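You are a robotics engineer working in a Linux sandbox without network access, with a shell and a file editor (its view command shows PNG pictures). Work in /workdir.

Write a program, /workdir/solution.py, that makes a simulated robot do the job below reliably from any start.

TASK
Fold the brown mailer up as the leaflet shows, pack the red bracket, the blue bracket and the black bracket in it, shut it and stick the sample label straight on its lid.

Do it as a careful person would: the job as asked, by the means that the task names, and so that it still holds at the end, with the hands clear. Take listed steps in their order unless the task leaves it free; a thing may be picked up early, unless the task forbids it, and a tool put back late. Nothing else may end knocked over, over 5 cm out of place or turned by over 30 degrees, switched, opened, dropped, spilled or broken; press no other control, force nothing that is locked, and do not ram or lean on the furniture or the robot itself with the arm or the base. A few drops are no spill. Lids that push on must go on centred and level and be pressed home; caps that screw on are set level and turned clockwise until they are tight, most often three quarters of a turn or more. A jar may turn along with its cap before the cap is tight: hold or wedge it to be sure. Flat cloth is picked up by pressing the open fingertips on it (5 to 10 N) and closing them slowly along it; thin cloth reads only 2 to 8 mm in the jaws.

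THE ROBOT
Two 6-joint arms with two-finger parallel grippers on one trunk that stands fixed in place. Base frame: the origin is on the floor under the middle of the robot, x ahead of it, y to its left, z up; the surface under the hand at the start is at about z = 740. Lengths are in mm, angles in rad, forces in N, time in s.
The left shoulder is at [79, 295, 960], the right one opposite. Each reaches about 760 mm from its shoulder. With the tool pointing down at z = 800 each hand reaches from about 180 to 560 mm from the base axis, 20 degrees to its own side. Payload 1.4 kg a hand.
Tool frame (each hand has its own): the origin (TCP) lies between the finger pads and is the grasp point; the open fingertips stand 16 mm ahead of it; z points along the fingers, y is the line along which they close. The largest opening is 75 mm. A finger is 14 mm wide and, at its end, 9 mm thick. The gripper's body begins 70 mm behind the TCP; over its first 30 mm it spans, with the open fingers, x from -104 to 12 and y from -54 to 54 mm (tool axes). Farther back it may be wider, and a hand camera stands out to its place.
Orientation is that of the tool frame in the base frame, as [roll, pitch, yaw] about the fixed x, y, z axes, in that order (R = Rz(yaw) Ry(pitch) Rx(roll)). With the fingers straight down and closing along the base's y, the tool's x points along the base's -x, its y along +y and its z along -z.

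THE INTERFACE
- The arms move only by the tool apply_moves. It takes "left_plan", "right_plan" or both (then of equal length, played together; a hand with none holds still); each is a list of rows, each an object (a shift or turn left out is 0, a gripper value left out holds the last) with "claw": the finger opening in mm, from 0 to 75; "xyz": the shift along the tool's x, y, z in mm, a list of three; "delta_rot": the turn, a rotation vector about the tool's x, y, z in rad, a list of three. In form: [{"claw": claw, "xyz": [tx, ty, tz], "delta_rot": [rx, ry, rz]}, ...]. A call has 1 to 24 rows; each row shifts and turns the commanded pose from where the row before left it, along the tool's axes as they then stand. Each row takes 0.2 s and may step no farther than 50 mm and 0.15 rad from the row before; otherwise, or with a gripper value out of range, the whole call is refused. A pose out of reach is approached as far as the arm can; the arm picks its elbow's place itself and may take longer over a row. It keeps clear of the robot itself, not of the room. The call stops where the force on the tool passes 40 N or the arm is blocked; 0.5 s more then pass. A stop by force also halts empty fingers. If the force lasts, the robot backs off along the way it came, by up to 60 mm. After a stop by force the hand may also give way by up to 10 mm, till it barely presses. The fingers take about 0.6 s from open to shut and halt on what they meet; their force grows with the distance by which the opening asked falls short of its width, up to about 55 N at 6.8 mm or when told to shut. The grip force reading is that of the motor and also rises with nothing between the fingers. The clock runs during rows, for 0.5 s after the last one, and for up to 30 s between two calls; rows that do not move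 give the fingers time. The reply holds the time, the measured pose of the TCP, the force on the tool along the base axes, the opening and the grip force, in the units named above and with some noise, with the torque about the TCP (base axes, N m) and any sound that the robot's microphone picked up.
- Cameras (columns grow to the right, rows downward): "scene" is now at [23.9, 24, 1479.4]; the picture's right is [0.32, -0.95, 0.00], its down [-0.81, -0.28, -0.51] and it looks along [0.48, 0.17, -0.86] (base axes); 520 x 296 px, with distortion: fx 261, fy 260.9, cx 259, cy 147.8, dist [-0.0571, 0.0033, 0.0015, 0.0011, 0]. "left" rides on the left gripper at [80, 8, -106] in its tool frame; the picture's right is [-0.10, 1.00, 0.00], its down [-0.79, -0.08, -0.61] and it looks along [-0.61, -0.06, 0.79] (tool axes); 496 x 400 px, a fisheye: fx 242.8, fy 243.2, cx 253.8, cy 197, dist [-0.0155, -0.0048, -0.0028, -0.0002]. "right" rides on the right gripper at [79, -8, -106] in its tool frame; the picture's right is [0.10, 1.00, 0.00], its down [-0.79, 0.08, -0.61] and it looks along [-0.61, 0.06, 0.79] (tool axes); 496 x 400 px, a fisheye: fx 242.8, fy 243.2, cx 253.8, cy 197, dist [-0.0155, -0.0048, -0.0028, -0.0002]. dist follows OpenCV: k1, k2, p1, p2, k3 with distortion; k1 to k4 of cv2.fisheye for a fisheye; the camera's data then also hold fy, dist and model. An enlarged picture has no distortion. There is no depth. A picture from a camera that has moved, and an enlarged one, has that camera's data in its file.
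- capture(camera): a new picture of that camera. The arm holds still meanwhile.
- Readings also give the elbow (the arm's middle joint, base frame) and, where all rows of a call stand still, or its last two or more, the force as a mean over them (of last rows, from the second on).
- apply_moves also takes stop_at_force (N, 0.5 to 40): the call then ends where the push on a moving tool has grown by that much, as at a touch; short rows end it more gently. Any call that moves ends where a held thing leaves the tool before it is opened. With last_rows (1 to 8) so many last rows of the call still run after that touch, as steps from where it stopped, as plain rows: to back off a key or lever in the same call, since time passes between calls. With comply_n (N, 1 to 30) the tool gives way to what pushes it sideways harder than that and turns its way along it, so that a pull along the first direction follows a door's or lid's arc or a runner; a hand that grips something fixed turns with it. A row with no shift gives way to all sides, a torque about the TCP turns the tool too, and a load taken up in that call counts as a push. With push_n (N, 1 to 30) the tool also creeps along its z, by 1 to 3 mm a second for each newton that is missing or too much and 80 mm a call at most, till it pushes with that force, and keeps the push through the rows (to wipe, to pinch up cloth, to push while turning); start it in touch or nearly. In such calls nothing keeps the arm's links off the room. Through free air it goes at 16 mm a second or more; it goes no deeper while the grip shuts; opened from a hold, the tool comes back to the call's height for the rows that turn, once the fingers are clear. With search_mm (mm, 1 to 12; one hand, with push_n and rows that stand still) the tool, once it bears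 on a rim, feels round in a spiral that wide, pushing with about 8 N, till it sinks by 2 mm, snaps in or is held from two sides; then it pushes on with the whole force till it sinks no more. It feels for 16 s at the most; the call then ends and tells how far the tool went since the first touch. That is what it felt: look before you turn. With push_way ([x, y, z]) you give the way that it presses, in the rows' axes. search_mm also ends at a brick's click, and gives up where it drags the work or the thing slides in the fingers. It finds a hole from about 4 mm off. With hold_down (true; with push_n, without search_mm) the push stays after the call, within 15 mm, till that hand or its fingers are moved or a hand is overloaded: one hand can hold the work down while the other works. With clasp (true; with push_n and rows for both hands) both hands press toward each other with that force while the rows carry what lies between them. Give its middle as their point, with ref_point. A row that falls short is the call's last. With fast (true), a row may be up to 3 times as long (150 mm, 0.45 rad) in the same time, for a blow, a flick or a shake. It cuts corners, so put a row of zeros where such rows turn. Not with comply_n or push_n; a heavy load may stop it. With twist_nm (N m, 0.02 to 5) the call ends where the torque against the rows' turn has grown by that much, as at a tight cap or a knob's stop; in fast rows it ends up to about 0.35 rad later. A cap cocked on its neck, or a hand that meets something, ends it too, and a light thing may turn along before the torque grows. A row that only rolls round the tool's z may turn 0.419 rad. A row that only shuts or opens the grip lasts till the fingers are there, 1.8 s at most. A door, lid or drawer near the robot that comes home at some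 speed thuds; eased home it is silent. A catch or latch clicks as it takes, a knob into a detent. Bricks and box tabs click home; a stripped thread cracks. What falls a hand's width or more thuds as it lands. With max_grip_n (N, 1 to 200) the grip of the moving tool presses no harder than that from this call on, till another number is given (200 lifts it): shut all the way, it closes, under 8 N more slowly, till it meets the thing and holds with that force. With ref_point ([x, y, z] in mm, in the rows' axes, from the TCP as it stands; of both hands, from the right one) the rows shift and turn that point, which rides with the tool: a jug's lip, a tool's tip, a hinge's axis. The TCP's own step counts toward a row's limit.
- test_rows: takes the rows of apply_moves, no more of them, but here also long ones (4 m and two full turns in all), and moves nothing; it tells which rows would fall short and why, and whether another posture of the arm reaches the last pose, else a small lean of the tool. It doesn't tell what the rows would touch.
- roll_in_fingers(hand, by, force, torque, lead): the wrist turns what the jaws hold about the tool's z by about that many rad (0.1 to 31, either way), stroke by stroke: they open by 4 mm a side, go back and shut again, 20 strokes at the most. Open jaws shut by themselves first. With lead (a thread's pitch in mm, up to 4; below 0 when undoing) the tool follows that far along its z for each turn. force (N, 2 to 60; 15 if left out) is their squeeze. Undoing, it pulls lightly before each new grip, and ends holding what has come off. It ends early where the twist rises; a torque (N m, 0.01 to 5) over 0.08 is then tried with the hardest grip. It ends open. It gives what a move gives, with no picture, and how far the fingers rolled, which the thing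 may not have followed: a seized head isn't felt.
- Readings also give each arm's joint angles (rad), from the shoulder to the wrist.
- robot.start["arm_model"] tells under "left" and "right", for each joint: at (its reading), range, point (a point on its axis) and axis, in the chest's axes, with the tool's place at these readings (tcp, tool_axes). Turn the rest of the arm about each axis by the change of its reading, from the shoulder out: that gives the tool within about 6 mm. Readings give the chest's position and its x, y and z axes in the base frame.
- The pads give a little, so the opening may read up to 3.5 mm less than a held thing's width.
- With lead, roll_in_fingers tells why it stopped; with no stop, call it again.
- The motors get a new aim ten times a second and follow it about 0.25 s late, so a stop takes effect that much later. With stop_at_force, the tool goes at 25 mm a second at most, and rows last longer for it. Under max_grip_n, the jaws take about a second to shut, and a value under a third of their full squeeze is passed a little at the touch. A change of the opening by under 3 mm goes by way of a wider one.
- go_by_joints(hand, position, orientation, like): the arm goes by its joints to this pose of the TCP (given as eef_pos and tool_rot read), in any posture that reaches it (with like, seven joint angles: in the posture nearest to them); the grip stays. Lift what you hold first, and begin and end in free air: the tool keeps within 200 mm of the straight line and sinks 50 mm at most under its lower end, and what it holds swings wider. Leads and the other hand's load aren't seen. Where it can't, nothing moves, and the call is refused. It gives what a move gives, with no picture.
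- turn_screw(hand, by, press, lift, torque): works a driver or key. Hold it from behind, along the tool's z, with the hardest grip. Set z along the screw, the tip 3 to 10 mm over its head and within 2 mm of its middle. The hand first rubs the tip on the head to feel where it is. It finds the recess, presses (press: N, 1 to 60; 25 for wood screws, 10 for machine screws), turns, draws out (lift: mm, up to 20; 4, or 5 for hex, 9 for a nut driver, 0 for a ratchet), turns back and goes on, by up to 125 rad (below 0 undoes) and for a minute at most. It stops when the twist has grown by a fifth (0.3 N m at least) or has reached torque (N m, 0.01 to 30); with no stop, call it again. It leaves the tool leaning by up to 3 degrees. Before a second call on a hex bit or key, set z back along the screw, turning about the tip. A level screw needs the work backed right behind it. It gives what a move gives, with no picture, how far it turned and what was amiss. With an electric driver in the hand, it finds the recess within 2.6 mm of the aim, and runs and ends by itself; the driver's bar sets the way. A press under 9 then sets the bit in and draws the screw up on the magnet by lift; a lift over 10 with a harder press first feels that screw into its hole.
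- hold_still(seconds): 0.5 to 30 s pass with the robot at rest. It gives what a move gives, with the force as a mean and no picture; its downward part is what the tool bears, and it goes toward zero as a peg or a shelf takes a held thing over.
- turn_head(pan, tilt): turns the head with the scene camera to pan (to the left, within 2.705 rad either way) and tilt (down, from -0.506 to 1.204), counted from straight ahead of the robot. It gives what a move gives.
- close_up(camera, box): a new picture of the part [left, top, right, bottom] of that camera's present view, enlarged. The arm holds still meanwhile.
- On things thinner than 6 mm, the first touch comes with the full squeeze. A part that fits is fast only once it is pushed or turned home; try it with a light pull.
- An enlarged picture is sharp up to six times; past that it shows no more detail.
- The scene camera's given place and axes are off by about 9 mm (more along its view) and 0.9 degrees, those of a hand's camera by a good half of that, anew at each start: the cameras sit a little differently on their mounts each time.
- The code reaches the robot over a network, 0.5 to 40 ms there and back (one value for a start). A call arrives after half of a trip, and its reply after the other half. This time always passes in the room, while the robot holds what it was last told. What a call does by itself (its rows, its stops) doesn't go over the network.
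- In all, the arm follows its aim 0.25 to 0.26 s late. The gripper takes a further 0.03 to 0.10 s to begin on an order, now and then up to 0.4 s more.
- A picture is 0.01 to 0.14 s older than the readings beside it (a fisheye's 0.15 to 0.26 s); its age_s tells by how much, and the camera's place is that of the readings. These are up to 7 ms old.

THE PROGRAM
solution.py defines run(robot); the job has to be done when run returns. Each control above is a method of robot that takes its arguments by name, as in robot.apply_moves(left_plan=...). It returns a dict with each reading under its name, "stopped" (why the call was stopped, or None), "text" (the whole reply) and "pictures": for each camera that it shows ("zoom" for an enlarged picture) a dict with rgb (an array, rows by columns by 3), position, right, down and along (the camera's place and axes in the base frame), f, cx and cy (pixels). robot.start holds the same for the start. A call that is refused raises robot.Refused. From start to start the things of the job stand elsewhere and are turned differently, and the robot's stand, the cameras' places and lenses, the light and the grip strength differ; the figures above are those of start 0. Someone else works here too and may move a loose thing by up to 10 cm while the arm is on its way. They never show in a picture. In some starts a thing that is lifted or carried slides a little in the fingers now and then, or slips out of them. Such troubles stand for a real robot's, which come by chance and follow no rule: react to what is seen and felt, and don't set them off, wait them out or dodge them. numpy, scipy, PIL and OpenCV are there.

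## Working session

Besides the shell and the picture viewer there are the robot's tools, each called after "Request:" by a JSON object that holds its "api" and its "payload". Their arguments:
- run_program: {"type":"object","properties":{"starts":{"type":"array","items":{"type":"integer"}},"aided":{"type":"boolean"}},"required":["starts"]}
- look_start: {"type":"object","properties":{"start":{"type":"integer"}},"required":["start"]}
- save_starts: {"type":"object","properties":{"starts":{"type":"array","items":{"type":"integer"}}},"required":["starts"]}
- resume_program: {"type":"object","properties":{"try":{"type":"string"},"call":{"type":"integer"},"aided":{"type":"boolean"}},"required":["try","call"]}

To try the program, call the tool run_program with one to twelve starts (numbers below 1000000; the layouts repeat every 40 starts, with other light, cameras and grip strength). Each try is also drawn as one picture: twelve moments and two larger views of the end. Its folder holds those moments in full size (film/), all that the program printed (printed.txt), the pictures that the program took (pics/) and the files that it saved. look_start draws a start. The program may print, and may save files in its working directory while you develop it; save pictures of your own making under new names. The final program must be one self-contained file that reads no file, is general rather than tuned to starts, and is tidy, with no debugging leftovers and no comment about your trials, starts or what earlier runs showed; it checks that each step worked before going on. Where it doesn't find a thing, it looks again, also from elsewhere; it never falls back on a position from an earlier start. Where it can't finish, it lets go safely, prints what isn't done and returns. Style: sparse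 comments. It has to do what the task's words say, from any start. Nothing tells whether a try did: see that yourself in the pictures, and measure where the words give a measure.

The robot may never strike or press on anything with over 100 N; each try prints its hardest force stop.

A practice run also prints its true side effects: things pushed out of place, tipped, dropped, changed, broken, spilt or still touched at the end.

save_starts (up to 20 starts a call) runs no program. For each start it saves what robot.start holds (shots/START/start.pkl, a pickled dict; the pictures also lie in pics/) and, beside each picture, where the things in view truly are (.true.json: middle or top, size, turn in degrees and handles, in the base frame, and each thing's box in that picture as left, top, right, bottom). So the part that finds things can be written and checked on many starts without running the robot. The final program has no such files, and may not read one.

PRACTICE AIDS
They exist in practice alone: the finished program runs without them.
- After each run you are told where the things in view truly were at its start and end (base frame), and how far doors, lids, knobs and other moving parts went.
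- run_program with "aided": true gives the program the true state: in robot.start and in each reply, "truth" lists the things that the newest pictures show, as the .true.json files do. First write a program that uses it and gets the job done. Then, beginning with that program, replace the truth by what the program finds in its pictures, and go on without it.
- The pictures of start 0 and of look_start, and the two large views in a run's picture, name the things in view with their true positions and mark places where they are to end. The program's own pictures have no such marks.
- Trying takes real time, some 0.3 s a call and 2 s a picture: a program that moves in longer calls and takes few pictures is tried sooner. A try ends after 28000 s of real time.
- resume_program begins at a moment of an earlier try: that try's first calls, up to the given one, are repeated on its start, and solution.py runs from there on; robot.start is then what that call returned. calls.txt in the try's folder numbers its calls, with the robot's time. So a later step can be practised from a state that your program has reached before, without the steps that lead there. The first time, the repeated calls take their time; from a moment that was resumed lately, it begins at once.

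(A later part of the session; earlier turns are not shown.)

```bash
cd /workdir; cat src/g_ways.py | head -c 29500
```

```text
# ---------------------------------------------------------------- attitudes and contacts

def attitude(camera, toward=0, tilt=0):
    """Fingers down with the camera standing out to one bearing, then pointed toward another (degrees)."""
    return tipped(Z, toward) @ tipped(-Y, tilt) @ tipped(Z, np.subtract(camera, toward) - 180) @ DOWN


def options(*values):
    """Every combination of the values, as one array for each of them."""
    return vec(*product(*values)).T


def attitudes(cameras, towards, tilts):
    return attitude(*vec(*[(c, a, t) for c in cameras for t in tilts for a in (towards if t else [0])]).T)


ATTITUDES = attitudes(range(0, 360, 18), range(0, 360, 20), (0, 12, 23, 33, 43))
STEEPNESS = (1 + ATTITUDES[:, 2, 2]) * 4
LEVEL = np.concatenate([attitudes((a, a + 180), [a], (8, 18, 26, 34, 42)) for a in range(0, 360, 15)])


def xyz(x, y, z):
    return np.stack(np.broadcast_arrays(x, y, z), -1).astype(float)


def tip_at(r, point, tip=TIP):
    """Poses with these attitudes that have a point of the tool at a point."""
    return stack(r, point - (r @ tip[..., None])[..., 0])


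def tip_corners(r, claw):
    return vec(*[(x, s * (claw / 2 + y), 16) for x in (-6, 8) for y in (0, 9) for s in (-1, 1)]) @ r.swapaxes(-1, -2)


def touching(r, claw, point, push):
    """Poses with the fingertips centred on a point as they come up to it along push."""
    tips = tip_corners(r, claw)
    middle = tips.mean(-2)
    return stack(r, point - middle - push * ((tips - middle[..., None, :]) @ push).max(-1)[..., None])


def standing(r, claw, point, push=0 * Z):
    """As touching, but with the fingertips' lowest corner at the point's height."""
    poses = touching(r, claw, point, push)
    poses[..., 2, 3] = point[..., 2] - tip_corners(r, claw)[..., 2].min(-1)
    return poses


def on_edge(r, point, y):
    """Poses with the lower end of a fingertip's edge, at the tool's y, on a point."""
    return tip_at(r, point, xyz(np.where(r[..., 2, 0] > 0.05, -6, np.where(r[..., 2, 0] < -0.05, 8, 1)), y, 16))


def gripping(panel, point, slant=0, flip=1):
    """Poses with the tips closed on a point of a panel's frame, slanted in its plane toward its y."""
    r = tipped(Z, slant) @ np.c_[-Y, Z, -X] @ tipped(Z, 90 - 90 * np.asarray(flip))
    return panel @ tip_at(r, point)


def toward(r, direction):
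    """+1 where the tool's y has a part along a direction, else -1."""
    return np.sign(r[..., 1] @ direction)


# ---------------------------------------------------------------- ways to raise the front and back walls

WALL = LID_Y - WALL_Y
SPRING = 0.58  # the share of a fold that a crease keeps


def prying(box, hand):
    """One finger stands on the base while the other presses on the front wall's edge and rolls up with it."""
    rolls = (14,) if box.angles["front"] < 4 else (18, 22, 26, 30, 34)
    x, slant, camera, roll = options((-66, -44, 44, 66), (-28, -14, 0, 14, 28), (0, 180), rolls)
    ways = Ways(hand, np.abs(slant) / 7 + np.abs(x) / 40 - roll / 3)
    upright = tipped(Y, slant) @ attitude(camera)

    def pose(angle, claw):
        return box.pose @ on_edge(tipped(-X, angle) @ upright, xyz(x, 21 - WALL_Y, CARD),
                                  toward(upright, Y) * (claw / 2 + 9))

    ways.pose, ways.roll, ways.heel = pose, roll, xyz(1, toward(upright, Y) * 42, 16)
    ways.add(shifted(pose(0, 75), Z * 40), 75)
    for angle, claw in ((0, 75), (roll / 2, 64), (roll, 56)):
        ways.add(pose(angle, claw), claw)
    return ways


def scooping(box, hand):
    """One finger slips under the raised front wall; the jaws shut and swing it upright."""
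    tilts = [t for t in (44, 36, 28, 20, 12, 4) if 55 <= t + box.angles["front"] <= 98] or [44]
    x, slant, camera, tilt = options((-68, -52, -36, 36, 52, 68), (-40, -27, -14, 0, 14, 27, 40), (0, 180), tilts)
    ways = Ways(hand, np.abs(slant) / 7 + np.abs(x) / 40 + (max(tilts) - tilt) / 6)
    upright = tipped(Y, slant) @ attitude(camera)
    r, angle = tipped(X, tilt) @ upright, rad(box.angles["front"])
    low = np.maximum(9 * np.sin(rad(tilt)), WALL * np.sin(angle) - 22)
    y = -WALL_Y - WALL * np.cos(angle) + (WALL * np.sin(angle) - low) * np.tan(rad(tilt))
    for out, back, claw in ((11, 60, 30), (11, 14, 30), (10, 0, 30), (-1, 0, 30), (-1, 0, 8)):
        ways.add(box.pose @ backed(on_edge(r, xyz(x, y - out, low), -toward(upright, Y) * claw / 2), back), claw)
    for lean in (tilt, tilt / 2, 0 * tilt):
        point = xyz(x, -WALL_Y, MID) + (WALL - 16) * xyz(0, -np.sin(rad(lean)), np.cos(rad(lean)))
        ways.add(box.pose @ tip_at(tipped(X, lean) @ upright, point), 0)
    return ways


def hoisting(box, hand):
    """One finger's pad walks the raised front wall's edge up and over."""
    x, slant, camera, lean = options((66, 44, 24), (-28, -14, 0, 14, 28), (0, 180), (0, 10))
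    ways, start = Ways(hand, np.abs(slant) / 7 + lean / 5), box.angles["front"]
    r = tipped(-X, lean) @ tipped(Y, slant) @ attitude(camera)
    for angle, out, up, force in ((start, 9, 45, 0), (start, 9, 0, 0), (start, 0, 0, 5), (45, 0, 0, 6), (65, 0, 0, 6),
                                  (85, 0, 0, 5), (112, 0, 0, 6), (80, 0, 0, 0), (50, 12, 0, 0), (50, 12, 45, 0)):
        point = xyz(SIDES[hand] * x, -WALL_Y - WALL * np.cos(rad(angle)) - out, max(WALL * np.sin(rad(angle)) - 17, 3) + up)
        ways.add(box.pose @ on_edge(r, point, -toward(r, Y) * 37.5), 75, push=box.pose[:3, 1] * force)
    return ways


def pinning(box, hand, spots, claw, folds, inward):
    """The open fingertips press the mailer to the bench, with the hand as far to its own side as may be."""
    s = SIDES[hand]
    poses = np.concatenate([standing(LEVEL, claw, vec(s * x, y, CARD)) for x, y in spots])
    tips = np.abs(spread(poses, xyz(1, (-claw / 2 - 5, claw / 2 + 5), 16))).max(1)
    poses = poses[(tips[:, 0] < max(x for x, _ in spots) + 30) & (tips[:, 1] < 46 + 25 * (box.angles["back"] < 20))]
    aside = (s * spread(poses, hand_points(claw))[..., 0]).min(1)
    poses, aside = poses[aside > -40], aside[aside > -40]
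    ways = Ways(hand, (s * poses[:, 0, 3] * inward - np.minimum(aside, 90) * 0.5) / 3)
    cloud = np.concatenate([box.bent(angles).raised() for angles in [{}] + folds])
    ways.add(box.pose @ backed(poses, 40), claw, cloud)
    ways.add(box.pose @ poses, claw, cloud, push=-14 * Z)
    return ways


def sweeping(box, hand):
    """The closed fingers push the front wall over toward the base."""
    ways, start = Weave(hand, STEEPNESS), box.angles["front"]
    rest, r = box.raised(chain("front")), box.pose[:3, :3] @ ATTITUDES
    for k, angle in enumerate([start] * 3 + [a for a in (70, 90, 110, 125, 137) if a > start + 10] + [147]):
        bent = box.bent({"front": angle})
        push, own = bent.frame("front")[:3, 2], bent.cloud(chain("front"))
        point = at(bent.frame("front"), (43, SIDES[hand] * 22, -MID))
        poses, near = touching(r, 0, point - push * 12 * (k < 2), push), np.linalg.norm(own - point, axis=1) < 35
        ways.add(backed(poses, 50 * (k == 0)), 0, np.r_[rest, own[~near] + push * 4], own[near],
                 17 * unit(push - Z) if angle == 147 else push * np.clip(0.5 * k - 1, 0, 2))
    return ways


def carrying(box, hand, name="front"):
    """A grip on a standing wall from above."""
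    y, slant, flip = options((-58, -28, 28, 58), (-40, -22, 0, 22, 40), (1, -1))
    ways = Ways(hand, np.abs(slant) / 10 + np.abs(y) / 20)
    poses, rest = gripping(box.frame(name), xyz(38, y, 0), slant, flip), box.cloud(but=[name])
    ways.add(backed(poses, 45), 26, rest)
    ways.add(poses, 26, rest)
    return ways


def heeled(box, side, angle=15):
    """The blank tilted about its far rear rim, so that the back ear on one side stands off the bench."""
    s = SIDES[side]
    return box.moved(box.pose @ hinge(vec(-s * END_X, 50.8, 0), unit([0.4 * s, 0.92, 0]), -s * rad(angle)))


def heeling(box, side):
    ways = carrying(box, other(side))
    poses = ways.steps[1][0]
    tilted = heeled(box, side)
    poses = tilted.pose @ inv(box.pose) @ poses
    ways.add(poses, 0)
    ways.add(backed(poses, 55), 30)
    ways.cost = ways.cost + SIDES[side] * (inv(box.pose) @ ways.steps[1][0])[:, 0, 3] / 15
    return ways


# The back wall's fold, the base's pitch, the held ear's fold, and the push downward.
RAISE = ((0, 25, 0, 0), (30, 25, 0, 0), (60, 22, 0, 0), (90, 17, 0, 0), (110, 15, 0, 0), (124, 12, 0, 0))
CRUSH = ((135, 6, -10, 1), (142, 2, -22, 2), (149, 0, -32, 3), (130, 8, -20, 0))
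RELAX = ((115, 14, -18, 0), (100, 14, -14, 0), (86, 10, -10, 0))


def pitched(box, back, pitch, drift=np.eye(4)):
    """The blank as the back wall is levered up. Once its lid is off the bench, it may be drawn farther back."""
    pose = box.pose @ blend(np.eye(4), drift, min(back / 80, 1))
    return box.bent({"back": back}).moved(pose @ hinge(vec(0, -WALL_Y, 0), X, rad(pitch)))


def levering(box, side, drift):
    """The flat back ear is the handle by which the back wall is folded against the bench."""
    s, ear = SIDES[side], side + " back ear"
    slant, = options((22, 25, 28, 32))
    ways = Ways(side, np.abs(slant - 28) / 3)

    def grip(state, angle):
        return gripping(state.bent({ear: angle}).frame(ear), vec(29, 16 * s, 0), slant * s, s)

    first = grip(heeled(box, side), 12) if box.angles["back"] < 30 else grip(box, box.angles[ear])
    ways.add(backed(first, 60), 60)
    ways.add(first, 60)
    for back, pitch, angle, force in tuple(row for row in RAISE if row[0] > box.angles["back"] - 5) + CRUSH + RELAX:
        ways.add(grip(pitched(box, back, pitch, drift), angle), 0, push=-Z * force)
    ways.add(backed(ways.steps[-1][0], 50), 24)
    return ways


def crushing(box, hand):
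    """The closed fingers bear down on the back wall while the other hand holds it folded over."""
    r = box.pose[:3, :3] @ attitudes(range(0, 360, 24), range(0, 360, 45), (0, 14, 28))
    ways = Ways(hand, (1 + r[:, 2, 2]) * 12)
    for (back, pitch, *_), force, off in zip(RAISE[-1:] * 2 + CRUSH + CRUSH[-1:], (0, 0, 3, 8, 14, 0, 0), (50, 4, 0, 0, 0, 4, 50)):
        bent = pitched(box, back, pitch)
        push, wall = bent.frame("back")[:3, 2], bent.cloud(["back"])
        point = at(bent.frame("back"), (41, -SIDES[hand] * 30, -MID)) + off * unit(Z - push)
        ways.add(touching(r, 0, point, push), 0, bent.raised(["back"]), wall, force * unit(push - Z))
    return ways


# ---------------------------------------------------------------- ways to close a side

def tucking(box, side, name, last=143):
    """The closed fingers sweep an ear in, low above the base."""
    ways, start = Weave(side, STEEPNESS), box.angles[name]
    rest, r = box.raised([name]), box.pose[:3, :3] @ ATTITUDES
    for k, angle in enumerate([start] * 3 + [a for a in (30, 60, 90, 115, 132) if a > start + 10] + [last]):
        bent = box.bent({name: angle})
        push, own = unit(bent.frame(name)[:3, 2] * (1, 1, 0)), bent.cloud([name])
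        point = at(bent.frame(name), (np.interp(angle, (0, 60), (43, 39)), 0, -MID))
        point[2] = TABLE + np.interp(angle, (100, 135), (12, 6))
        poses = standing(r, 0, point - push * 8 * (k < 2), push)
        ways.add(backed(poses, 50 * (k == 0)), 0, np.r_[rest, own[own[:, 2] > point[2] + 30] + push * 4], own,
                 push * min(0.3 * k, 1.2) * (k > 1))
    return ways


EARS = {side: [side + " front ear", side + " back ear"] for side in SIDES}


def flap(side):
    return chain(side + " outer")


# The trailing finger's place (x, z), the opening, the push inward, and whether it bears down.
CURL = ((228, 22, 75, 0, 0), (226, -1, 75, 0, 0), (225, 0, 75, 0, 1), (208, 0, 75, 4.5, 1), (212, 0, 75, 10, 1),
        (211, 16, 75, 10, 0), (205, 31, 75, 9, 0), (194, 44, 66, 7, 0), (178, 52, 50, 4, 0), (160, 54, 32, 2, 0),
        (142, 48, 26, 1.5, 0), (175, 52, 55, 0, 0), (197, 54, 72, 0, 0), (200, 100, 72, 0, 0))


def curling(box, side, weight=4):
    """One finger's pad walks the side flap's end up and in, which breaks its upper creases."""
    s = SIDES[side]
    lean, = options((15, 24, 33))
    ways, r = Ways(side, lean / 6), tipped(X, lean) @ tipped(Y, s * 5) @ attitude(-90)
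    inward, rest = -s * box.pose[:3, 0], box.raised(flap(side))
    for x, z, claw, force, down in CURL:
        ways.add(box.pose @ tip_at(r, vec(s * x, -3, z), vec(8, toward(r[0], s * X) * claw / 2, 16)), claw,
                 rest if x > 170 else NOTHING, push=inward * force - Z * down * weight)
    return ways


def unfurling(box, side):
    """The closed fingers get under a side flap that has curled in too far, and sweep it open."""
    s = SIDES[side]
    lean, = options((15, 24, 33))
    ways, r = Ways(side, lean / 6), tipped(X, lean) @ tipped(Y, s * 5) @ attitude(-90)
    for x, z, out, down in ((58, 110, 0, 0), (58, 56, 0, 0), (104, 52, 1, 0), (150, 38, 3, 2), (175, 26, 3, 5),
                            (190, 14, 2, 6), (200, 40, 0, 0), (225, 60, 0, 0), (225, 110, 0, 0)):
        ways.add(box.pose @ standing(r, 0, vec(s * x, -3, z)), 0, box.raised(flap(side) + EARS[side]),
                 push=s * box.pose[:3, 0] * out - Z * down)
    return ways


def lifting(box, side):
    """A grip on the inner wall lifts the outer one, which breaks its crease."""
    s = SIDES[side]
    slant, = options((20, 30, 40))
    ways, inward = Ways(side, np.abs(slant - 28) / 4), -s * box.pose[:3, 0]

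    def grip(outer, slope):
        bent = box.bent({side + " outer": outer, side + " top": slope - outer - 3, side + " inner": 3})
        return gripping(bent.frame(side + " inner"), vec(30, -5 * s, 0), -slant * s, s)

    start, slope = box.angles[side + " outer"], np.clip(sum(box.angles[name] for name in flap(side)), 50, 80)
    ways.add(backed(grip(start, slope), 50), 45)
    ways.add(grip(start, slope), 45)
    for outer, slope in ((max(20, start), 64), (max(40, start), 68), (60, 74), (72, 80)):
        ways.add(grip(outer, slope), 0, push=3 * (Z * np.cos(rad(outer)) + inward * np.sin(rad(outer))))
    ways.add(grip(40, 66), 0)
    ways.add(backed(grip(40, 66), 45), 40)
    return ways


def nudging(box, side, wall):
    """The closed fingers push a leaning wall upright from outside; the back wall by a wing of its lid."""
    s, start = SIDES[side], box.angles[wall]
    name, spot, past = ("front", (43, s * 60, -MID), 3) if wall == "front" else (side + " wing", (36, s * 6, -MID), 8)
    ways, r = Weave(side, STEEPNESS), box.pose[:3, :3] @ ATTITUDES
    for angle, back, ahead, force in ((start, 50, -14, 0), (start, 0, -14, 0), (94, 0, past, 1)):
        bent = box.bent({wall: angle})
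        push, point, cloud = bent.frame(name)[:3, 2], at(bent.frame(name), spot), bent.raised()
        near = np.linalg.norm(cloud - point, axis=1) < 40
        poses = backed(touching(r, 0, point + push * ahead, push), back)
        ways.add(poses, 0, cloud[~near] + push * max(ahead, 0), cloud[near] + push * max(ahead, 0), push * force)
    return ways


# The trailing finger's place (x, z), the opening, the leans outward and forward, the pushes inward and down.
ROLL = ((230, 70, 70, 42, 20, 0, 0), (230, 17, 70, 42, 20, 0, 0), (200, 16, 70, 42, 18, 0, 0),
        (165, 16, 70, 42, 15, 0.5, 0), (139, 24, 62, 42, 15, 0.5, 0), (112, 40, 50, 42, 15, 0.5, 0),
        (96, 44, 50, 42, 18, 0.5, 0), (96, 44, 50, 30, 22, 0.5, 0), (96, 44, 50, 18, 28, 0.5, 1),
        (96, 40, 47, 8, 30, 0.5, 2), (96, 33, 41, 3, 30, 0.5, 3), (96, 24, 31, 2, 30, 0.5, 2),
        (96, 13, 24, 0, 30, 0.5, 1))
CLICK = ((97, 9, 11, -4, 30, 0, 0), (99, 12, 24, -2, 30, 0, 0), (99, 30, 24, -3, 30, 0, 0), (99, 30, 12, -6, 30, 0, 0),
         (97, 14, 12, -6, 30, 0, 8), (99, 12, 24, -2, 30, 0, 0))
LEAVE = ((104, 22, 60, 0, 30, 0, 0), (108, 84, 60, 0, 30, 0, 0))


def clamping(box, side):
    """A light grip on a finished side wall."""
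    s = SIDES[side]
    y, slant, flip = options((-36, -24, -8, 8), (12, 18, 24, 30, 36, 44), (1, -1))
    ways, wall = Ways(side, np.abs(y) / 12 + slant / 24), flap(side) + EARS[side]
    poses = box.pose @ tip_at(tipped(X, slant) @ attitude(-90 * flip), xyz(s * 90, y, 20))
    ways.add(backed(poses, 60), 30, box.raised(wall))
    ways.add(poses, 30, box.raised(wall))
    ways.grip = 6.5
    return ways


def seating(box, side):
    """The closed fingertips press on the top of a rolled wall."""
    forward, lean = options((10, 20, 30, 40), (0, 12))
    ways, s = Ways(side, forward / 10 + lean / 4), SIDES[side]
    poses = box.pose @ standing(tipped(X, forward) @ tipped(Y, s * lean) @ attitude(-90), 0, vec(s * 90, -6, 61))
    for up, force in ((30, 0), (0, 0), (0, 16), (0, 0), (30, 0)):
        ways.add(shifted(poses, Z * up), 0, box.raised(flap(side) + EARS[side]), push=-Z * force)
    return ways


def rolling(box, side):
    """One finger raises the outer wall while the other rolls the inner wall over it."""
    s = SIDES[side]
    extra, = options((0, 5, 10))
    ways = Ways(side, extra / 3)
    for x, z, claw, lean, forward, force, down in ROLL + CLICK + LEAVE:
        r = tipped(X, forward + extra) @ tipped(Y, s * lean) @ attitude(-90)
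        y = -np.tan(rad(30)) * max(z - 44, 0) * (x < 200)
        ways.add(box.pose @ tip_at(r, vec(s * x, y, z), vec(8, toward(r[0], s * X) * claw / 2, 16)), claw,
                 push=-s * box.pose[:3, 0] * force - Z * down)
    return ways


# ---------------------------------------------------------------- ways to fold and shut the lid

def lid_attitudes(box, side, slant, swing, flip):
    """Fingers pointing inward along the lid's plane and closing across it."""
    s = SIDES[side]
    r = gripping(np.eye(4), 0 * X, -s * (90 - slant), flip)[:, :3, :3]
    return box.frame("lid")[:3, :3] @ r @ tipped(X, swing * flip)


def holding(box, side):
    """A pinch on the lid and its flat wing."""
    slant, flip = options((0, 15, 30, 45, 60), (1, -1))
    ways, rest = Ways(side), box.cloud(but=[side + " wing", "lid"])
    poses = tip_at(lid_attitudes(box, side, slant, 0 * slant, flip),
                   at(box.frame("lid"), (38, -SIDES[side] * (WING_X - 12), 0)))
    ways.add(backed(poses, 70), 40, box.cloud())
    ways.add(poses, 40, rest)
    return ways


def bending(box, side, name):
    """A grip on a wing or on the tuck turns it on its crease."""
    s = SIDES[side]
    if name == "tuck":
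        spot, slant, flip = options(range(3), (0, 20, 35, 50, 65, 80, 90), (1, -1))
        point, slant, angles = vec((30, 52, 0), (24, 62, 0), (34, 30, 0))[spot.astype(int)] * (1, -s, 1), -s * slant, (30, 55, 75, 95, 75, 55)
    else:
        y, slant, flip = options((-10, 0, 8), (0, 15, 30, 45, 60), (1, -1))
        point, slant, angles = xyz(24, y * s, 0), s * slant, (20, 42, 65, 42)
    ways, rest = Ways(side), box.cloud(but=[name])
    poses = [gripping(box.bent({name: a}).frame(name), point, slant, flip) for a in (box.angles[name], *angles)]
    ways.add(backed(poses[0], 50), 30, rest)
    ways.add(poses[0], 30, rest)
    for pose in poses[1:]:
        ways.add(pose, 0, rest)
    ways.add(poses[-1], 30, rest)
    ways.add(backed(poses[-1], 50), 30, rest)
    return ways


def folding(box, side):
    """One finger pushes a wing over while the other passes behind the lid; then they pinch it flat."""
    name = side + " wing"
    slant, swing, flip = options((0, 8, 15, 22, 30, 38, 45, 60), (-8, 0, 8), (1, -1))
    ways, r = Ways(side, np.abs(swing) / 5), lid_attitudes(box, side, slant, swing, flip)
    crease, rest = box.crease(name), box.cloud(but=[name, "lid"])
    y = at(inv(crease), at(box.frame("lid"), (55, 0, 0)))[1]
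    lead = xyz(1, toward(r, crease[:3, 2]) * 24.5, 16)
    ways.add(backed(tip_at(r, at(crease, (40, y, -4)), lead), 45), 40, box.cloud())
    for x, z, along, across in ((40, -4, 0, 0), (33, 18, 0, 0.5), (18, 34, -1, 1), (0, 38, -2, 0.3),
                                (-20, 38, -3, -0.5), (-42, 38, -2.5, -0.5)):
        ways.add(tip_at(r, at(crease, (x, y, z)), lead), 40, rest, push=crease[:3, :3] @ vec(along, 0, across))
    ways.add(shifted(ways.steps[-1][0], -crease[:3, 2] * 13), 0, rest)
    return ways


def tipping(box, hand, grips):
    """The hand that pinches the lid folds it forward against the bench."""
    ways, hold = Ways(hand), inv(box.frame("lid")) @ grips
    for angle, force in ((box.angles["lid"], 0), (15, 3), (30, 3), (45, 3), (28, 0)):
        lid = box.bent({"lid": angle}).frame("lid")
        ways.add(lid @ hold, 0, push=-Z * force)
    return ways


STOPS = (5, 25, 45)


def backing(box, hand):
    """One finger stands on the bench, and so makes the other a firm stop halfway up the back wall."""
    s, claw = SIDES[hand], 40
    r = attitudes(range(0, 360, 15), range(0, 360, 15), (24, 32, 40, 48))
    wall = inv(box.pose) @ box.frame("back")
    tips = tip_corners(r, claw)
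    lead = tips[np.arange(len(r)), (tips @ wall[:3, 2]).argmax(1)]
    height = lead[:, 2] - tips[..., 2].min(1)
    r, lead, height = (a[height > 20] for a in (r, lead, height))
    y = WALL_Y + MID + height / np.tan(rad(box.angles["back"]))
    poses = np.concatenate([stack(r, xyz(s * x, y, height) - lead) for x in STOPS])
    ways = Ways(hand, np.repeat(STOPS, len(r)) / 6 - np.tile(np.minimum(height, 36), len(STOPS)) / 5)
    lid = np.concatenate([box.bent({"lid": a}).cloud(["lid", "tuck"]) for a in (box.angles["lid"], 60)])
    ways.add(box.pose @ shifted(poses, (0, 20, 20)), claw, box.cloud())
    ways.add(box.pose @ shifted(poses, Y * 2), claw, np.r_[lid, box.cloud(but=["lid", "tuck", "back", "base"])], box.cloud(["back"]), -12 * Z)
    ways.lines = s * np.repeat(STOPS, len(r))
    return ways


# The lid's slope, the tuck's fold, and the push on the tuck.
TUCK = ((122, 68, 1.5), (131, 86, 4.5), (138, 108, 7), (146, 112, 7.5), (158, 109, 6))


def shutting(box, hand, line=None, deeper=0):
    """The lower finger steers the tuck in behind the front wall, then the upper one brings the lid down."""
    line = -5 * SIDES[hand] if line is None else line
    tilt, lean, swing, camera, aside = options((42, 48), (-24, -12, 0, 12, 24), (-24, -12, 0, 12, 24), (0, 180), (0, 12, 24))
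    ways, x = Ways(hand, (np.abs(lean) + np.abs(swing)) / 8 + aside / 3), line + SIDES[hand] * aside
    r = box.pose[:3, :3] @ tipped(Z, swing) @ tipped(Y, lean) @ tipped(X, tilt) @ attitude(camera)
    lower, back, lid, tuck = -toward(r, box.pose[:3, 1]), *(box.angles[name] for name in ("back", "lid", "tuck"))
    for slope, fold, force in ((0, tuck - 26, 0), (0, tuck - 6, 0), *TUCK):
        bent = box.bent({"lid": max(lid, slope - back), "tuck": fold + deeper * force / 5})
        panel = bent.frame("tuck")
        ways.add(tip_at(r, at(panel, xyz(40, -x, -MID)), xyz(1, lower * 21, 16)), 42,
                 bent.raised(chain("lid") + ["front"]), push=panel[:3, :3] @ vec(-min(force, 1), 0, force))
    for y, z, claw, force in ((-51, 57, 42, 2), (-60, 62, 30, 0), (-60, 62, 22, 0)):
        ways.add(tip_at(r, at(box.pose, xyz(x, y, z)), xyz(1, lower * claw / 2, 16)), claw,
                 push=box.pose[:3, :3] @ vec(0, force, -4))
    ways.add(shifted(ways.steps[-1][0], Z * 34), 22)
    return ways


def pressing(box, hand):
    """The closed fingertips press the lid home."""
    poses = box.pose @ standing(LEVEL, 0, vec(0, -34, 60))
    ways = Ways(hand, (1 + LEVEL[:, 2, 2]) * 8)
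    for up, force in ((70, 0), (25, 0), (0, 0), (0, 8), (0, 0), (60, 0)):
        ways.add(shifted(poses, Z * up), 0, box.cloud() if up > 60 else NOTHING, push=-Z * force)
    return ways


# ---------------------------------------------------------------- ways to move the brackets and the label

def cuboid(xs, ys, zs):
    return vec(*product(xs, ys, zs))


STANDING = np.array([cuboid((-12, 12), (-33, 33), (0, 5)), cuboid((-4, 4), (-29, 29), (0, 30)),
                     cuboid((-7, 7), (-31, -21), (31, 36)), cuboid((-7, 7), (21, 31), (31, 36))])
LYING = frame(rot(Y * rad(99)), (-16, 0, 12))
BRACKET = {False: STANDING, True: at(LYING, STANDING)}


def moving(hand, name, start, lies, ends, cloud, claw=48, twists=(-20, 0, 20), leans=(0,)):
    """A grip across a bracket takes it from one pose to any of the others. Jaws set askew turn it as they shut."""
    camera, tilt, twist, lean, end = options((90, 270), (-46, -36, -24, -12, 0, 12, 24, 36, 46), twists, leans,
                                             range(len(ends)))
    ways = Ways(hand, np.abs(tilt) / 12 + np.abs(twist) / 9 + np.abs(lean) / 5, but=[name])
    ways.ends, r = ends[end.astype(int)], attitude(camera, camera + 180, tilt)
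    claw, height, held = (claw + 13, 8, 36) if lies else (claw, 14, 8)
    hold, askew = tip_at(r, Z * height), tipped(Z, twist) @ tipped(Y, lean) @ r
    pick = tip_at(askew, xyz(-lean / 20, 0, height))
    pick[:, 2, 3] += np.maximum(3 - pick[:, 2, 3] - tip_corners(askew, claw)[..., 2].min(1), 0)
    pick = start @ pick
    own = np.r_[cuboid((-7, 7), (-33, -20, 20, 33), (8, 22, 36)), cuboid((-12, 12), (-22, 0, 22), [6])]
    ways.add(backed(pick, 60), claw, cloud)
    ways.add(pick, claw, cloud, at(start @ LYING if lies else start, own))
    ways.add(shifted(pick, Z * 70), held)
    ways.add(shifted(ways.ends @ hold, Z * 70), held, cloud)
    ways.add(ways.ends @ hold, held + 16, cloud)
    ways.add(backed(ways.ends @ hold, 75), held + 16, cloud)
    return ways


MANNERS = ({}, {"claw": 62, "twists": (-42, 42)}, {"claw": 38, "twists": (-35, -18, 0, 18, 35), "leans": (-42, -24, 24, 42)})


def slots(box, x):
    return np.array([box.pose @ flat(x, 6, yaw, CARD + 1) for yaw in (0, np.pi)])


FAR_END = (0, 24)


def label_places(box):
    return [box.pose @ flat(18, 4, turn, 59) for turn in (0, np.pi)]


def labelling(box, hand, label, place):
    """A pinch on the label's overhang takes it off the feeder and lays it on the lid."""
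    slope, slant, flip = options((25, 35, 45), (-75, -55, -35, -18, 0, 18, 35, 55, 75), (1, -1))
    ways = Ways(hand, np.abs(slope - 25) / 8 + np.abs(slant) / 25, but=["label"])
    ways.place = place

    def grip(slope, up):
        edge = stack(tipped(Z, -90) @ tipped(-Y, slope), xyz(np.sign(slant) * np.minimum(np.abs(slant) / 3, 18), -26, up))
        return gripping(edge, 0 * X, slant, flip)

    pick, lay = label @ grip(slope, 0), place @ grip(slope + 8, 9)
    ways.add(backed(pick, 45), 30, box.cloud())
    ways.add(pick, 30, box.cloud())
    ways.add(shifted(pick, Z * 15 - label[:3, 1] * 10), 0)
    ways.add(shifted(pick, Z * 70 - label[:3, 1] * 30), 0)
    ways.add(shifted(lay, Z * 60), 0)
    ways.add(lay, 0, box.cloud(but=["lid"]))
    for back, up in ((0, 6), (14, 6), (40, 10), (60, 40)):
        ways.add(shifted(lay, Z * up - place[:3, 1] * back), 14)
    return ways.helped(dabbing(other(hand), place, [FAR_END]), slice(-5, None, 2))


def dabbing(hand, place, spots, cloud=NOTHING):
    """The closed fingertips press on spots of the label."""
    ways = Ways(hand, (1 + LEVEL[:, 2, 2]) * 8)
    for spot in spots:
        poses = place @ standing(LEVEL, 0, vec(*spot, 0))
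        ways.add(shifted(poses, Z * 22), 0, cloud)
        ways.add(poses, 0, cloud)
    return ways
```

```bash
cd /workdir; cat src/b_rig.py; cat src/c_box.py
```

```text
# ---------------------------------------------------------------- the robot

DOWN = np.diag([-1.0, 1.0, -1.0])


class Eye:
    """What a camera's true mount (error[:6]) and lens (error[6:9]) have beyond the given ones."""

    def __init__(self, pic):
        self.pic = {k: v for k, v in pic.items() if k != "rgb"}
        self.tone = bench_tone(pic)
        self.nominal = np.eye(4)
        self.error = np.zeros(9)
        self.tips = [None, None]

    def corrected(self, pic, error=None):
        scale, du, dv = (self.error if error is None else error)[6:9]
        zoom = pic["f"] / self.pic["f"]
        return dict(pic, f=pic["f"] * (1 + scale), fy=pic.get("fy", pic["f"]) * (1 + scale),
                    cx=pic["cx"] + du * zoom, cy=pic["cy"] + dv * zoom)


class Rig:
    """Moves both hands along true poses and keeps track of what they were told."""

    def __init__(self, robot):
        self.robot = robot
        self.arms = {h: Arm(h, robot.start) for h in HANDS}
        self.last, self.clicks = robot.start, 0
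        self.eyes = {name: Eye(pic) for name, pic in robot.start["pictures"].items()}
        for hand, arm in self.arms.items():
            self.eyes[hand].nominal = inv(arm.fk(arm.q)) @ camera_pose(robot.start["pictures"][hand])

    def __getitem__(self, hand):
        return self.arms[hand]

    def call(self, name, **args):
        reply = getattr(self.robot, name)(**args)
        if "left_eef_pos" in reply:
            self.last = reply
            for arm in self.arms.values():
                arm.note(reply)
        self.clicks += sum(line.count("click") for line in reply["text"].splitlines() if line.startswith("heard"))
        return reply

    def wait(self, seconds):
        self.call("hold_still", seconds=seconds)

    def send(self, rows):
        """One call of rows, each a dict hand -> (commanded pose, opening)."""
        plans = {}
        for hand in rows[0]:
            arm = self[hand]
            plans[hand + "_plan"] = plan = []
            for pose, arm.claw in (row[hand] for row in rows):
                step = inv(arm.command) @ pose
                shift, turn = step[:3, 3].round(1), rotvec(step[:3, :3]).round(3)
                plan.append({"xyz": shift.tolist(), "delta_rot": turn.tolist(), "claw": float(np.clip(arm.claw, 0, 75))})
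                arm.command = arm.command @ frame(rot(turn), shift)
        return self.heed(self.call("apply_moves", **plans))

    def heed(self, reply):
        """Notes what a stop, or a pose not reached, has done to the commanded poses."""
        for hand, arm in self.arms.items():
            short = re.search(hand + r" hand out of reach.*?: row ([\d, ]+)\(.*?short by ([\d.]+) mm and ([\d.]+) rad", reply["text"])
            if short:
                arm.astray += len(short[1].split(",")) * (1 + float(short[2]) + 60 * float(short[3]))
            if reply["stopped"]:
                arm.command, arm.astray = arm.read, 0.0
        return reply

    def play(self, rows, restore=True):
        """Plays rows, and takes them up again where card has merely slid out of the fingers.
        Any stop relaxes both arms, so an idle hand has its push restored."""
        holds = {hand: (arm.command, arm.claw) for hand, arm in self.arms.items()}
        moving, slips = list(rows[0]), 0
        while rows:
            batch, here = [], {hand: self[hand].command for hand in rows[0]}
            for row in rows:
                count = int(max(max(np.divide(gap(here[h], row[h][0]), (49, 0.147))) for h in row)) + 1
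                batch += [{h: (blend(here[h], row[h][0], (k + 1) / count), row[h][1]) for h in row} for k in range(count)]
                here = {h: row[h][0] for h in row}
            reply, rows = self.send(batch[:24]), batch[24:]
            why = reply["stopped"] or ("a hand fell short" if max(self[hand].astray for hand in here) > 25 else "")
            if "left the tool" in why and slips < 4:
                done = int(re.search(r"in row (\d+)", reply["text"])[1])
                rows, slips = [dict(holds, **row) for row in batch[done - 1:]], slips + 1
            elif why:
                for hand in moving:
                    self[hand].forget()
                idle = {hand: hold for hand, hold in holds.items() if hand not in moving}
                if reply["stopped"] and idle and restore:
                    self.play([idle], False)
                raise (Stopped if reply["stopped"] else Failed)(why)

    def move(self, step=25.0, turn=0.12, rest=0, **ways):
        """ways: hand -> leg or legs; a leg is a true pose, or (pose, opening), or (pose, opening, push)."""
        ways = {h: w if isinstance(w, list) else [w] for h, w in ways.items()}
        rows, here = [], {h: (self[h].aim, self[h].claw, self[h].push) for h in ways}
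        for k in range(max(map(len, ways.values()))):
            goals = {}
            for hand, way in ways.items():
                leg = way[min(k, len(way) - 1)]
                leg = leg if isinstance(leg, tuple) else (leg,)
                goals[hand] = leg + (None, here[hand][1], np.zeros(3))[len(leg):]
            count = int(np.ceil(max(max(*np.divide(gap(here[h][0], goals[h][0]), (step, turn)), 1,
                                        np.linalg.norm(goals[h][2] - here[h][2]) / 4) for h in ways)))
            for s in np.arange(1, count + 1) / count:
                rows.append({})
                for hand in ways:
                    (a, ca, fa), (b, cb, fb) = here[hand], goals[hand]
                    rows[-1][hand] = self[hand].order(blend(a, b, s), fa + s * (fb - fa)), ca + s * (cb - ca)
            here = goals
        self.play(rows + rows[-1:] * rest)

    def go(self, hand, legs, step=6.0, turn=0.07, rest=1):
        self.move(step, turn, rest, **{hand: legs})

    def strive(self, hand, legs, *pace, **more):
        """As go, for legs that bear on something. Tells whether the arm got through."""
        try:
            self.go(hand, legs, *pace, **more)
        except Stopped:
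            return False
        return True

    def press(self, hand, leg, *pace, **more):
        """A leg that ends in a hard push; if that stops the arm, it is tried more gently."""
        pose, claw, push = leg
        if not any(self.strive(hand, (pose, claw, push * share), *pace, **more) for share in (1, 0.7, 0.45)):
            raise Stopped("the %s arm is held up" % hand)

    def settle(self, hand):
        """After a move through free air: allows for where the arm has come to rest."""
        arm = self[hand]
        arm.bias = np.clip(arm.bias + 0.8 * (arm.q - arm.want), -0.025, 0.025)

    def jump(self, hand, pose):
        arm = self[hand]
        q = arm.solve(pose)
        order = arm.fk(q)
        reply = self.call("go_by_joints", hand=hand, position=order[:3, 3].tolist(),
                          orientation=Rotation.from_matrix(order[:3, :3]).as_euler("xyz").tolist(),
                          like=np.insert(q, 2, 0).tolist())
        arm.command, arm.astray, arm.bias = order, 0.0, np.zeros(6)
        self.heed(reply)
        arm.forget()

    def grip(self, hand, claw, rest=1):
        self.play([{hand: (self[hand].command, claw)}] * (1 + rest))

    def look(self, camera, box=None):
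        if box is None:
            pic = self.call("capture", camera=camera)["pictures"][camera]
        else:
            pic = self.call("close_up", camera=camera, box=[int(b) for b in box])["pictures"]["zoom"]
        eye = self.eyes[camera]
        base = camera_pose(pic) if camera == "scene" else self[camera].pose @ eye.nominal
        view = View(eye.corrected(pic), base @ nudge(eye.error), eye.tone)
        view.raw, view.camera = pic, camera
        return view


# ---------------------------------------------------------------- the mailer

CARD = 3.0
MID = CARD / 2
WALL_X, WALL_Y, EAR_X, WING_X = 93.4, 56.6, 90.2, 82.6
TOP_X, INNER_X, END_X = 151.4, 158.2, 213.8
LID_Y, TUCK_Y, END_Y = 114.5, 224.6, 277.0
SIDES = {"left": -1, "right": 1}


def both(half):
    return np.array(half + [(-x, y) for x, y in half[::-1] if x], float)


class Panel:
    """One stiff piece of the blank. Its frame sits on its crease, with x pointing across it and z inward."""

    def __init__(self, parent, origin, bearing, outline):
        self.parent = parent
        self.seat = flat(*origin, rad(bearing), MID)
        outline = np.array(outline, float)
        area = np.sum(outline[:, 0] * np.roll(outline[:, 1], -1) - outline[:, 1] * np.roll(outline[:, 0], -1))
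        outline = outline if area > 0 else outline[::-1]
        self.outline = at(inv(self.seat), np.c_[outline, np.full(len(outline), MID)])
        self.length = self.outline[:, 0].max()
        corners = self.outline[:, :2].astype(np.float32)
        grid = np.mgrid[8:self.length:14, -98:99:14].reshape(2, -1).T
        inside = [p for p in grid if cv2.pointPolygonTest(corners, tuple(map(float, p)), True) > 3]
        rim = [a + (b - a) * s for a, b in zip(corners, np.roll(corners, -1, 0))
               for s in np.arange(0, 1, 1 / np.ceil(np.linalg.norm(b - a) / 8))]
        self.points = np.pad(np.array(rim + inside), ((0, 0), (0, 1)))
        self.rim = self.points[:len(rim)]


def cut_panels():
    notch = [(0, -103.3), (5.5, -104.8), (9.5, -108.8), (11, -114.3)]
    ear = vec((90.2, 60), (138, 60), (142, 64), (142, 96.8), (117.5, 110.8), (90.2, 112.5))
    wing = vec((82.6, 117.7), (92.3, 119.2), (102.6, 125.6), (114.7, 138.7), (130.8, 164.3), (130.8, 201.2),
               (82.6, 217.6))
    tuck = [(77.1, TUCK_Y), (77.1, 253), (76.1, 260.7), (72.2, 268.4), (64.7, 274.5), (54.5, END_Y)]
    inner = [(53.9, INNER_X), (50.8, END_X), (41, END_X), (39.5, 216.5), (20, 216.5), (18.5, END_X)]
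    panels = {
        "base": Panel(None, (0, 0), 0, both([(WALL_X, -WALL_Y), (WALL_X, WALL_Y)])),
        "front": Panel("base", (0, -WALL_Y), -90, both(notch + [(EAR_X, -114.3), (EAR_X, -WALL_Y)])),
        "back": Panel("base", (0, WALL_Y), 90, both([(EAR_X, WALL_Y), (EAR_X, LID_Y)])),
        "lid": Panel("back", (0, LID_Y), 90, both([(WING_X, LID_Y), (WING_X, TUCK_Y)])),
        "tuck": Panel("lid", (0, TUCK_Y), 90, both(tuck))}
    for side, s in SIDES.items():
        bearing = 90 - 90 * s
        for name, parent, x, half in (("outer", "base", WALL_X, [(58.2, WALL_X), (58.2, TOP_X)]),
                                      ("top", side + " outer", TOP_X, [(53.9, TOP_X), (53.9, INNER_X)]),
                                      ("inner", side + " top", INNER_X, inner)):
            panels[side + " " + name] = Panel(parent, (s * x, 0), bearing, both(half)[:, ::-1] * (s, 1))
        panels[side + " front ear"] = Panel("front", (s * EAR_X, -80), bearing, ear * (s, -1))
        panels[side + " back ear"] = Panel("back", (s * EAR_X, 80), bearing, ear * (s, 1))
        panels[side + " wing"] = Panel("lid", (s * WING_X, 182), bearing, wing * (s, 1))
    return panels


PANELS = cut_panels()


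def chain(name):
    """A panel and all that hang on it."""
    names = [name]
    for child, panel in PANELS.items():
        if panel.parent in names:
            names.append(child)
    return names


def folded(degrees):
    return stack(tipped(-Y, degrees), 0 * X)


class Box:
    """Where the mailer's base lies and how far each crease is folded, in degrees."""

    def __init__(self, pose, angles=None):
        self.pose = pose
        self.angles = dict(dict.fromkeys(list(PANELS)[1:], 0.0), **(angles or {}))
        self.frames = {}

    def crease(self, name):
        """The panel's frame as it would be with its crease flat."""
        panel = PANELS[name]
        if panel.parent is None:
            return self.pose @ panel.seat
        return self.frame(panel.parent) @ inv(PANELS[panel.parent].seat) @ panel.seat

    def frame(self, name):
        if name not in self.frames:
            self.frames[name] = self.crease(name) @ folded(self.angles.get(name, 0))
        return self.frames[name]

    def bent(self, angles):
        return Box(self.pose, dict(self.angles, **angles))

    def moved(self, pose):
        return Box(pose, self.angles)

    def cloud(self, names=PANELS, but=()):
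        return np.concatenate([at(self.frame(name), PANELS[name].points) for name in names if name not in but])

    def raised(self, but=()):
        points = self.cloud(but=but)
        return points[points[:, 2] > TABLE + 12]
```

```bash
cd /workdir; python3 lg.py 134:51 | cut -c1-260 | tail -45; grep -n "blocked" runs/134_start51/calls.txt | cut -c1-300 | head
```

```text
== 134:51 
lift_front #83 183s; #104 front=-3
lift_front #104 219s
lift_front #125 252s
lift_front #146 291s; #149 lfe=3
lift_front #167 328s
lift_front #188 364s
lift_front #208 398s; #228 front=1
lift_front #228 434s; #248 front=5
lift_front #248 470s; #276 front=24
lift_front #276 513s; #299 (327 166 -117) d8 front=72 lo=3
set_front #299 572s; place stay 26 [] 0s; #324 front=85 lfe=-4 rfe=-3
set_back #324 647s; place (360 280 -120) 14 [] 4s; #372 (445 263 -122) d8 back=85 lbe=-10 rbe=-11 rw=-7
tuck_ears lef #372 791s; place (360 180 -100) 18 ['-56', '-99'] 80s; #406 lfe=78; #418 back=80 lbe=86; #427 front=82
raise_flap lef #427 1052s; place (440 130 -80) 9 ['9'] 12s; #442 lw=3; #445 lo=0; #463 lt=20 li=36 rt=3; ERR#463 li:36/50 lt:20/6; ERR#466 li:36/50; #477 front=79 lo=39 lt=16 li=11
close_side lef #485 1225s; place (440 130 -70) 6 [] 4s; #524 front=85 back=88 lo=36; #560 (444 131 -68) d6 front=81 back=83 lo=48 lt=38 li=68 rw=-10; #569 lt=34 lfe=81
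raise_flap lef #569 1446s; place (440 155 -80) 27 ['-15'] 56s; #587 lt=32; [591] (right hand): arm was blocked (hand on something outside); #598 (430 200 -80) d45 back=80 tuck=4 li=71 rw=-7; ERR#598 4views; #609 lo=12 lt=13 li=14; in lift
WTT raise left flap: left hand has no room; withdraw #609; #621 (428 213 -81) d13; #627 rt=0
raise_flap lef #627 1651s; place (380 130 -120) 25 ['5'] 46s; #630 tuck=1 lo=15; #646 lfe=78 lw=1; #664 lo=35 lt=21 li=3
close_side lef #673 1832s; place (400 105 -110) 10 [] 5s; #676 rw=-10; #711 front=85 back=87 lo=24; [724] (right hand): arm was blocked; #728 (395 97 -111) d11 front=78 back=79 lo=57 lt=87 li=101 lbe=82; ERR#728 li:101/20 lt:87/27; #737 (389 87 -110) d12 lo=36
raise_flap lef #737 2018s; place (440 155 -80) 24 ['-18'] 41s; #741 back=77; #752 (431 156 -80) d9 lt=72 lw=3; ERR#752 li:98/22 lt:72/27; ERR#763 li:100/22; #771 lo=13 lt=11 li=12; #783 lo=30 lt=21 li=23 rw=-6; #786 lo=24 lbe=85; #797 lo=32 li=7; #806 tuck=3 l
close_side lef #806 2244s; place (400 130 -110) 13 [] 4s; #844 front=85 lo=23; #880 (396 101 -107) d33 front=78 back=73 lo=41 lt=37 li=21
close_side lef #889 2451s; place (440 130 -70) 6 [] 15s; #893 front=81 lo=43; #896 lt=35; #912 lo=40; #923 (436 132 -69) d5 lt=38; [931] right wrist leant 8 N | (right hand): 40N; [933] right wrist leant 12 N(x14); #948 (441 107 -69) d26 front=85 lo=35 li=25; 
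WTT roll left wall over: left hand has no room; withdraw #948(x7); #960 lt=26 li=39 lw=6; #966 ri=3
close_side lef #966 2673s; place (380 130 -110) 9 [] 15s; #969 back=70; #981 (391 132 -110) d11 lt=23 li=36; ERR#981 li:36/21 lt:23/38; #984 lo=38 lw=2; ERR#995 lt:22/38; #999 back=73; #1018 back=76; #1054 (379 131 -107) d7 front=82 back=81 tuck=0 lo=52 li=71;
raise_flap lef #1063 2904s; place stay 12 ['7'] 14s; #1067 li=74; #1074 lid=3; #1082 lo=14 lt=3 li=31; #1085 lt=7 li=27 rw=-10; #1096 lo=35 lt=20 li=7; #1105 front=79
close_side lef #1105 3017s; place stay 8 [] 2s; #1109 rw=-7; #1127 front=85 back=87 lo=23; #1165 (375 111 -104) d24 front=79 back=78 lid=-1 lo=36 lt=49 li=25; #1174 lo=29 lt=42 li=29
close_side lef #1174 3157s; place (380 130 -110) 9 [] 3s; #1178 lid=2; #1213 (377 133 -108) d5 front=85 back=87 lo=18; #1250 (385 129 -104) d14 back=84 lo=89 lt=86 li=92 lfe=83; #1256 lt=90 li=89 lw=5; [1258] heard: click, click; #1264 lt=79 li=99 lfe=90 lbe=9
tuck_ears rig #1264 3333s; place (400 205 -100) 18 ['8', '0'] 15s; #1268 front=82; tuck_ear right room 2; #1300 rfe=75; tuck_ear right room 3; #1312 rbe=88; #1320 (400 214 -100) d11 lo=97
raise_flap rig #1320 3488s; place stay 12 ['0'] 13s; [1337] (right hand): arm was blocked (hand on something outside)
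WTT raise right flap: (right hand): arm was blocked (hand on something outside); withdraw #1337; #1349 tuck=4 ri=6 rw=-4; #1355 lo=89 rw=-7
raise_flap rig #1355 3569s; place stay 13 ['1'] 14s; #1358 tuck=2(x2)
WTT raise right flap: (right hand): arm was blocked (hand on something outside); withdraw #1372; #1384 lw=-0; #1390 lw=4
raise_flap rig #1390 3653s; place stay 14 ['0'] 15s(x2)
WTT raise right flap: (right hand): arm was blocked (hand on something outside); withdraw #1407; #1419 tuck=-1 lw=1 ri=3; #1425 lw=4
raise_flap rig #1425 3746s
```

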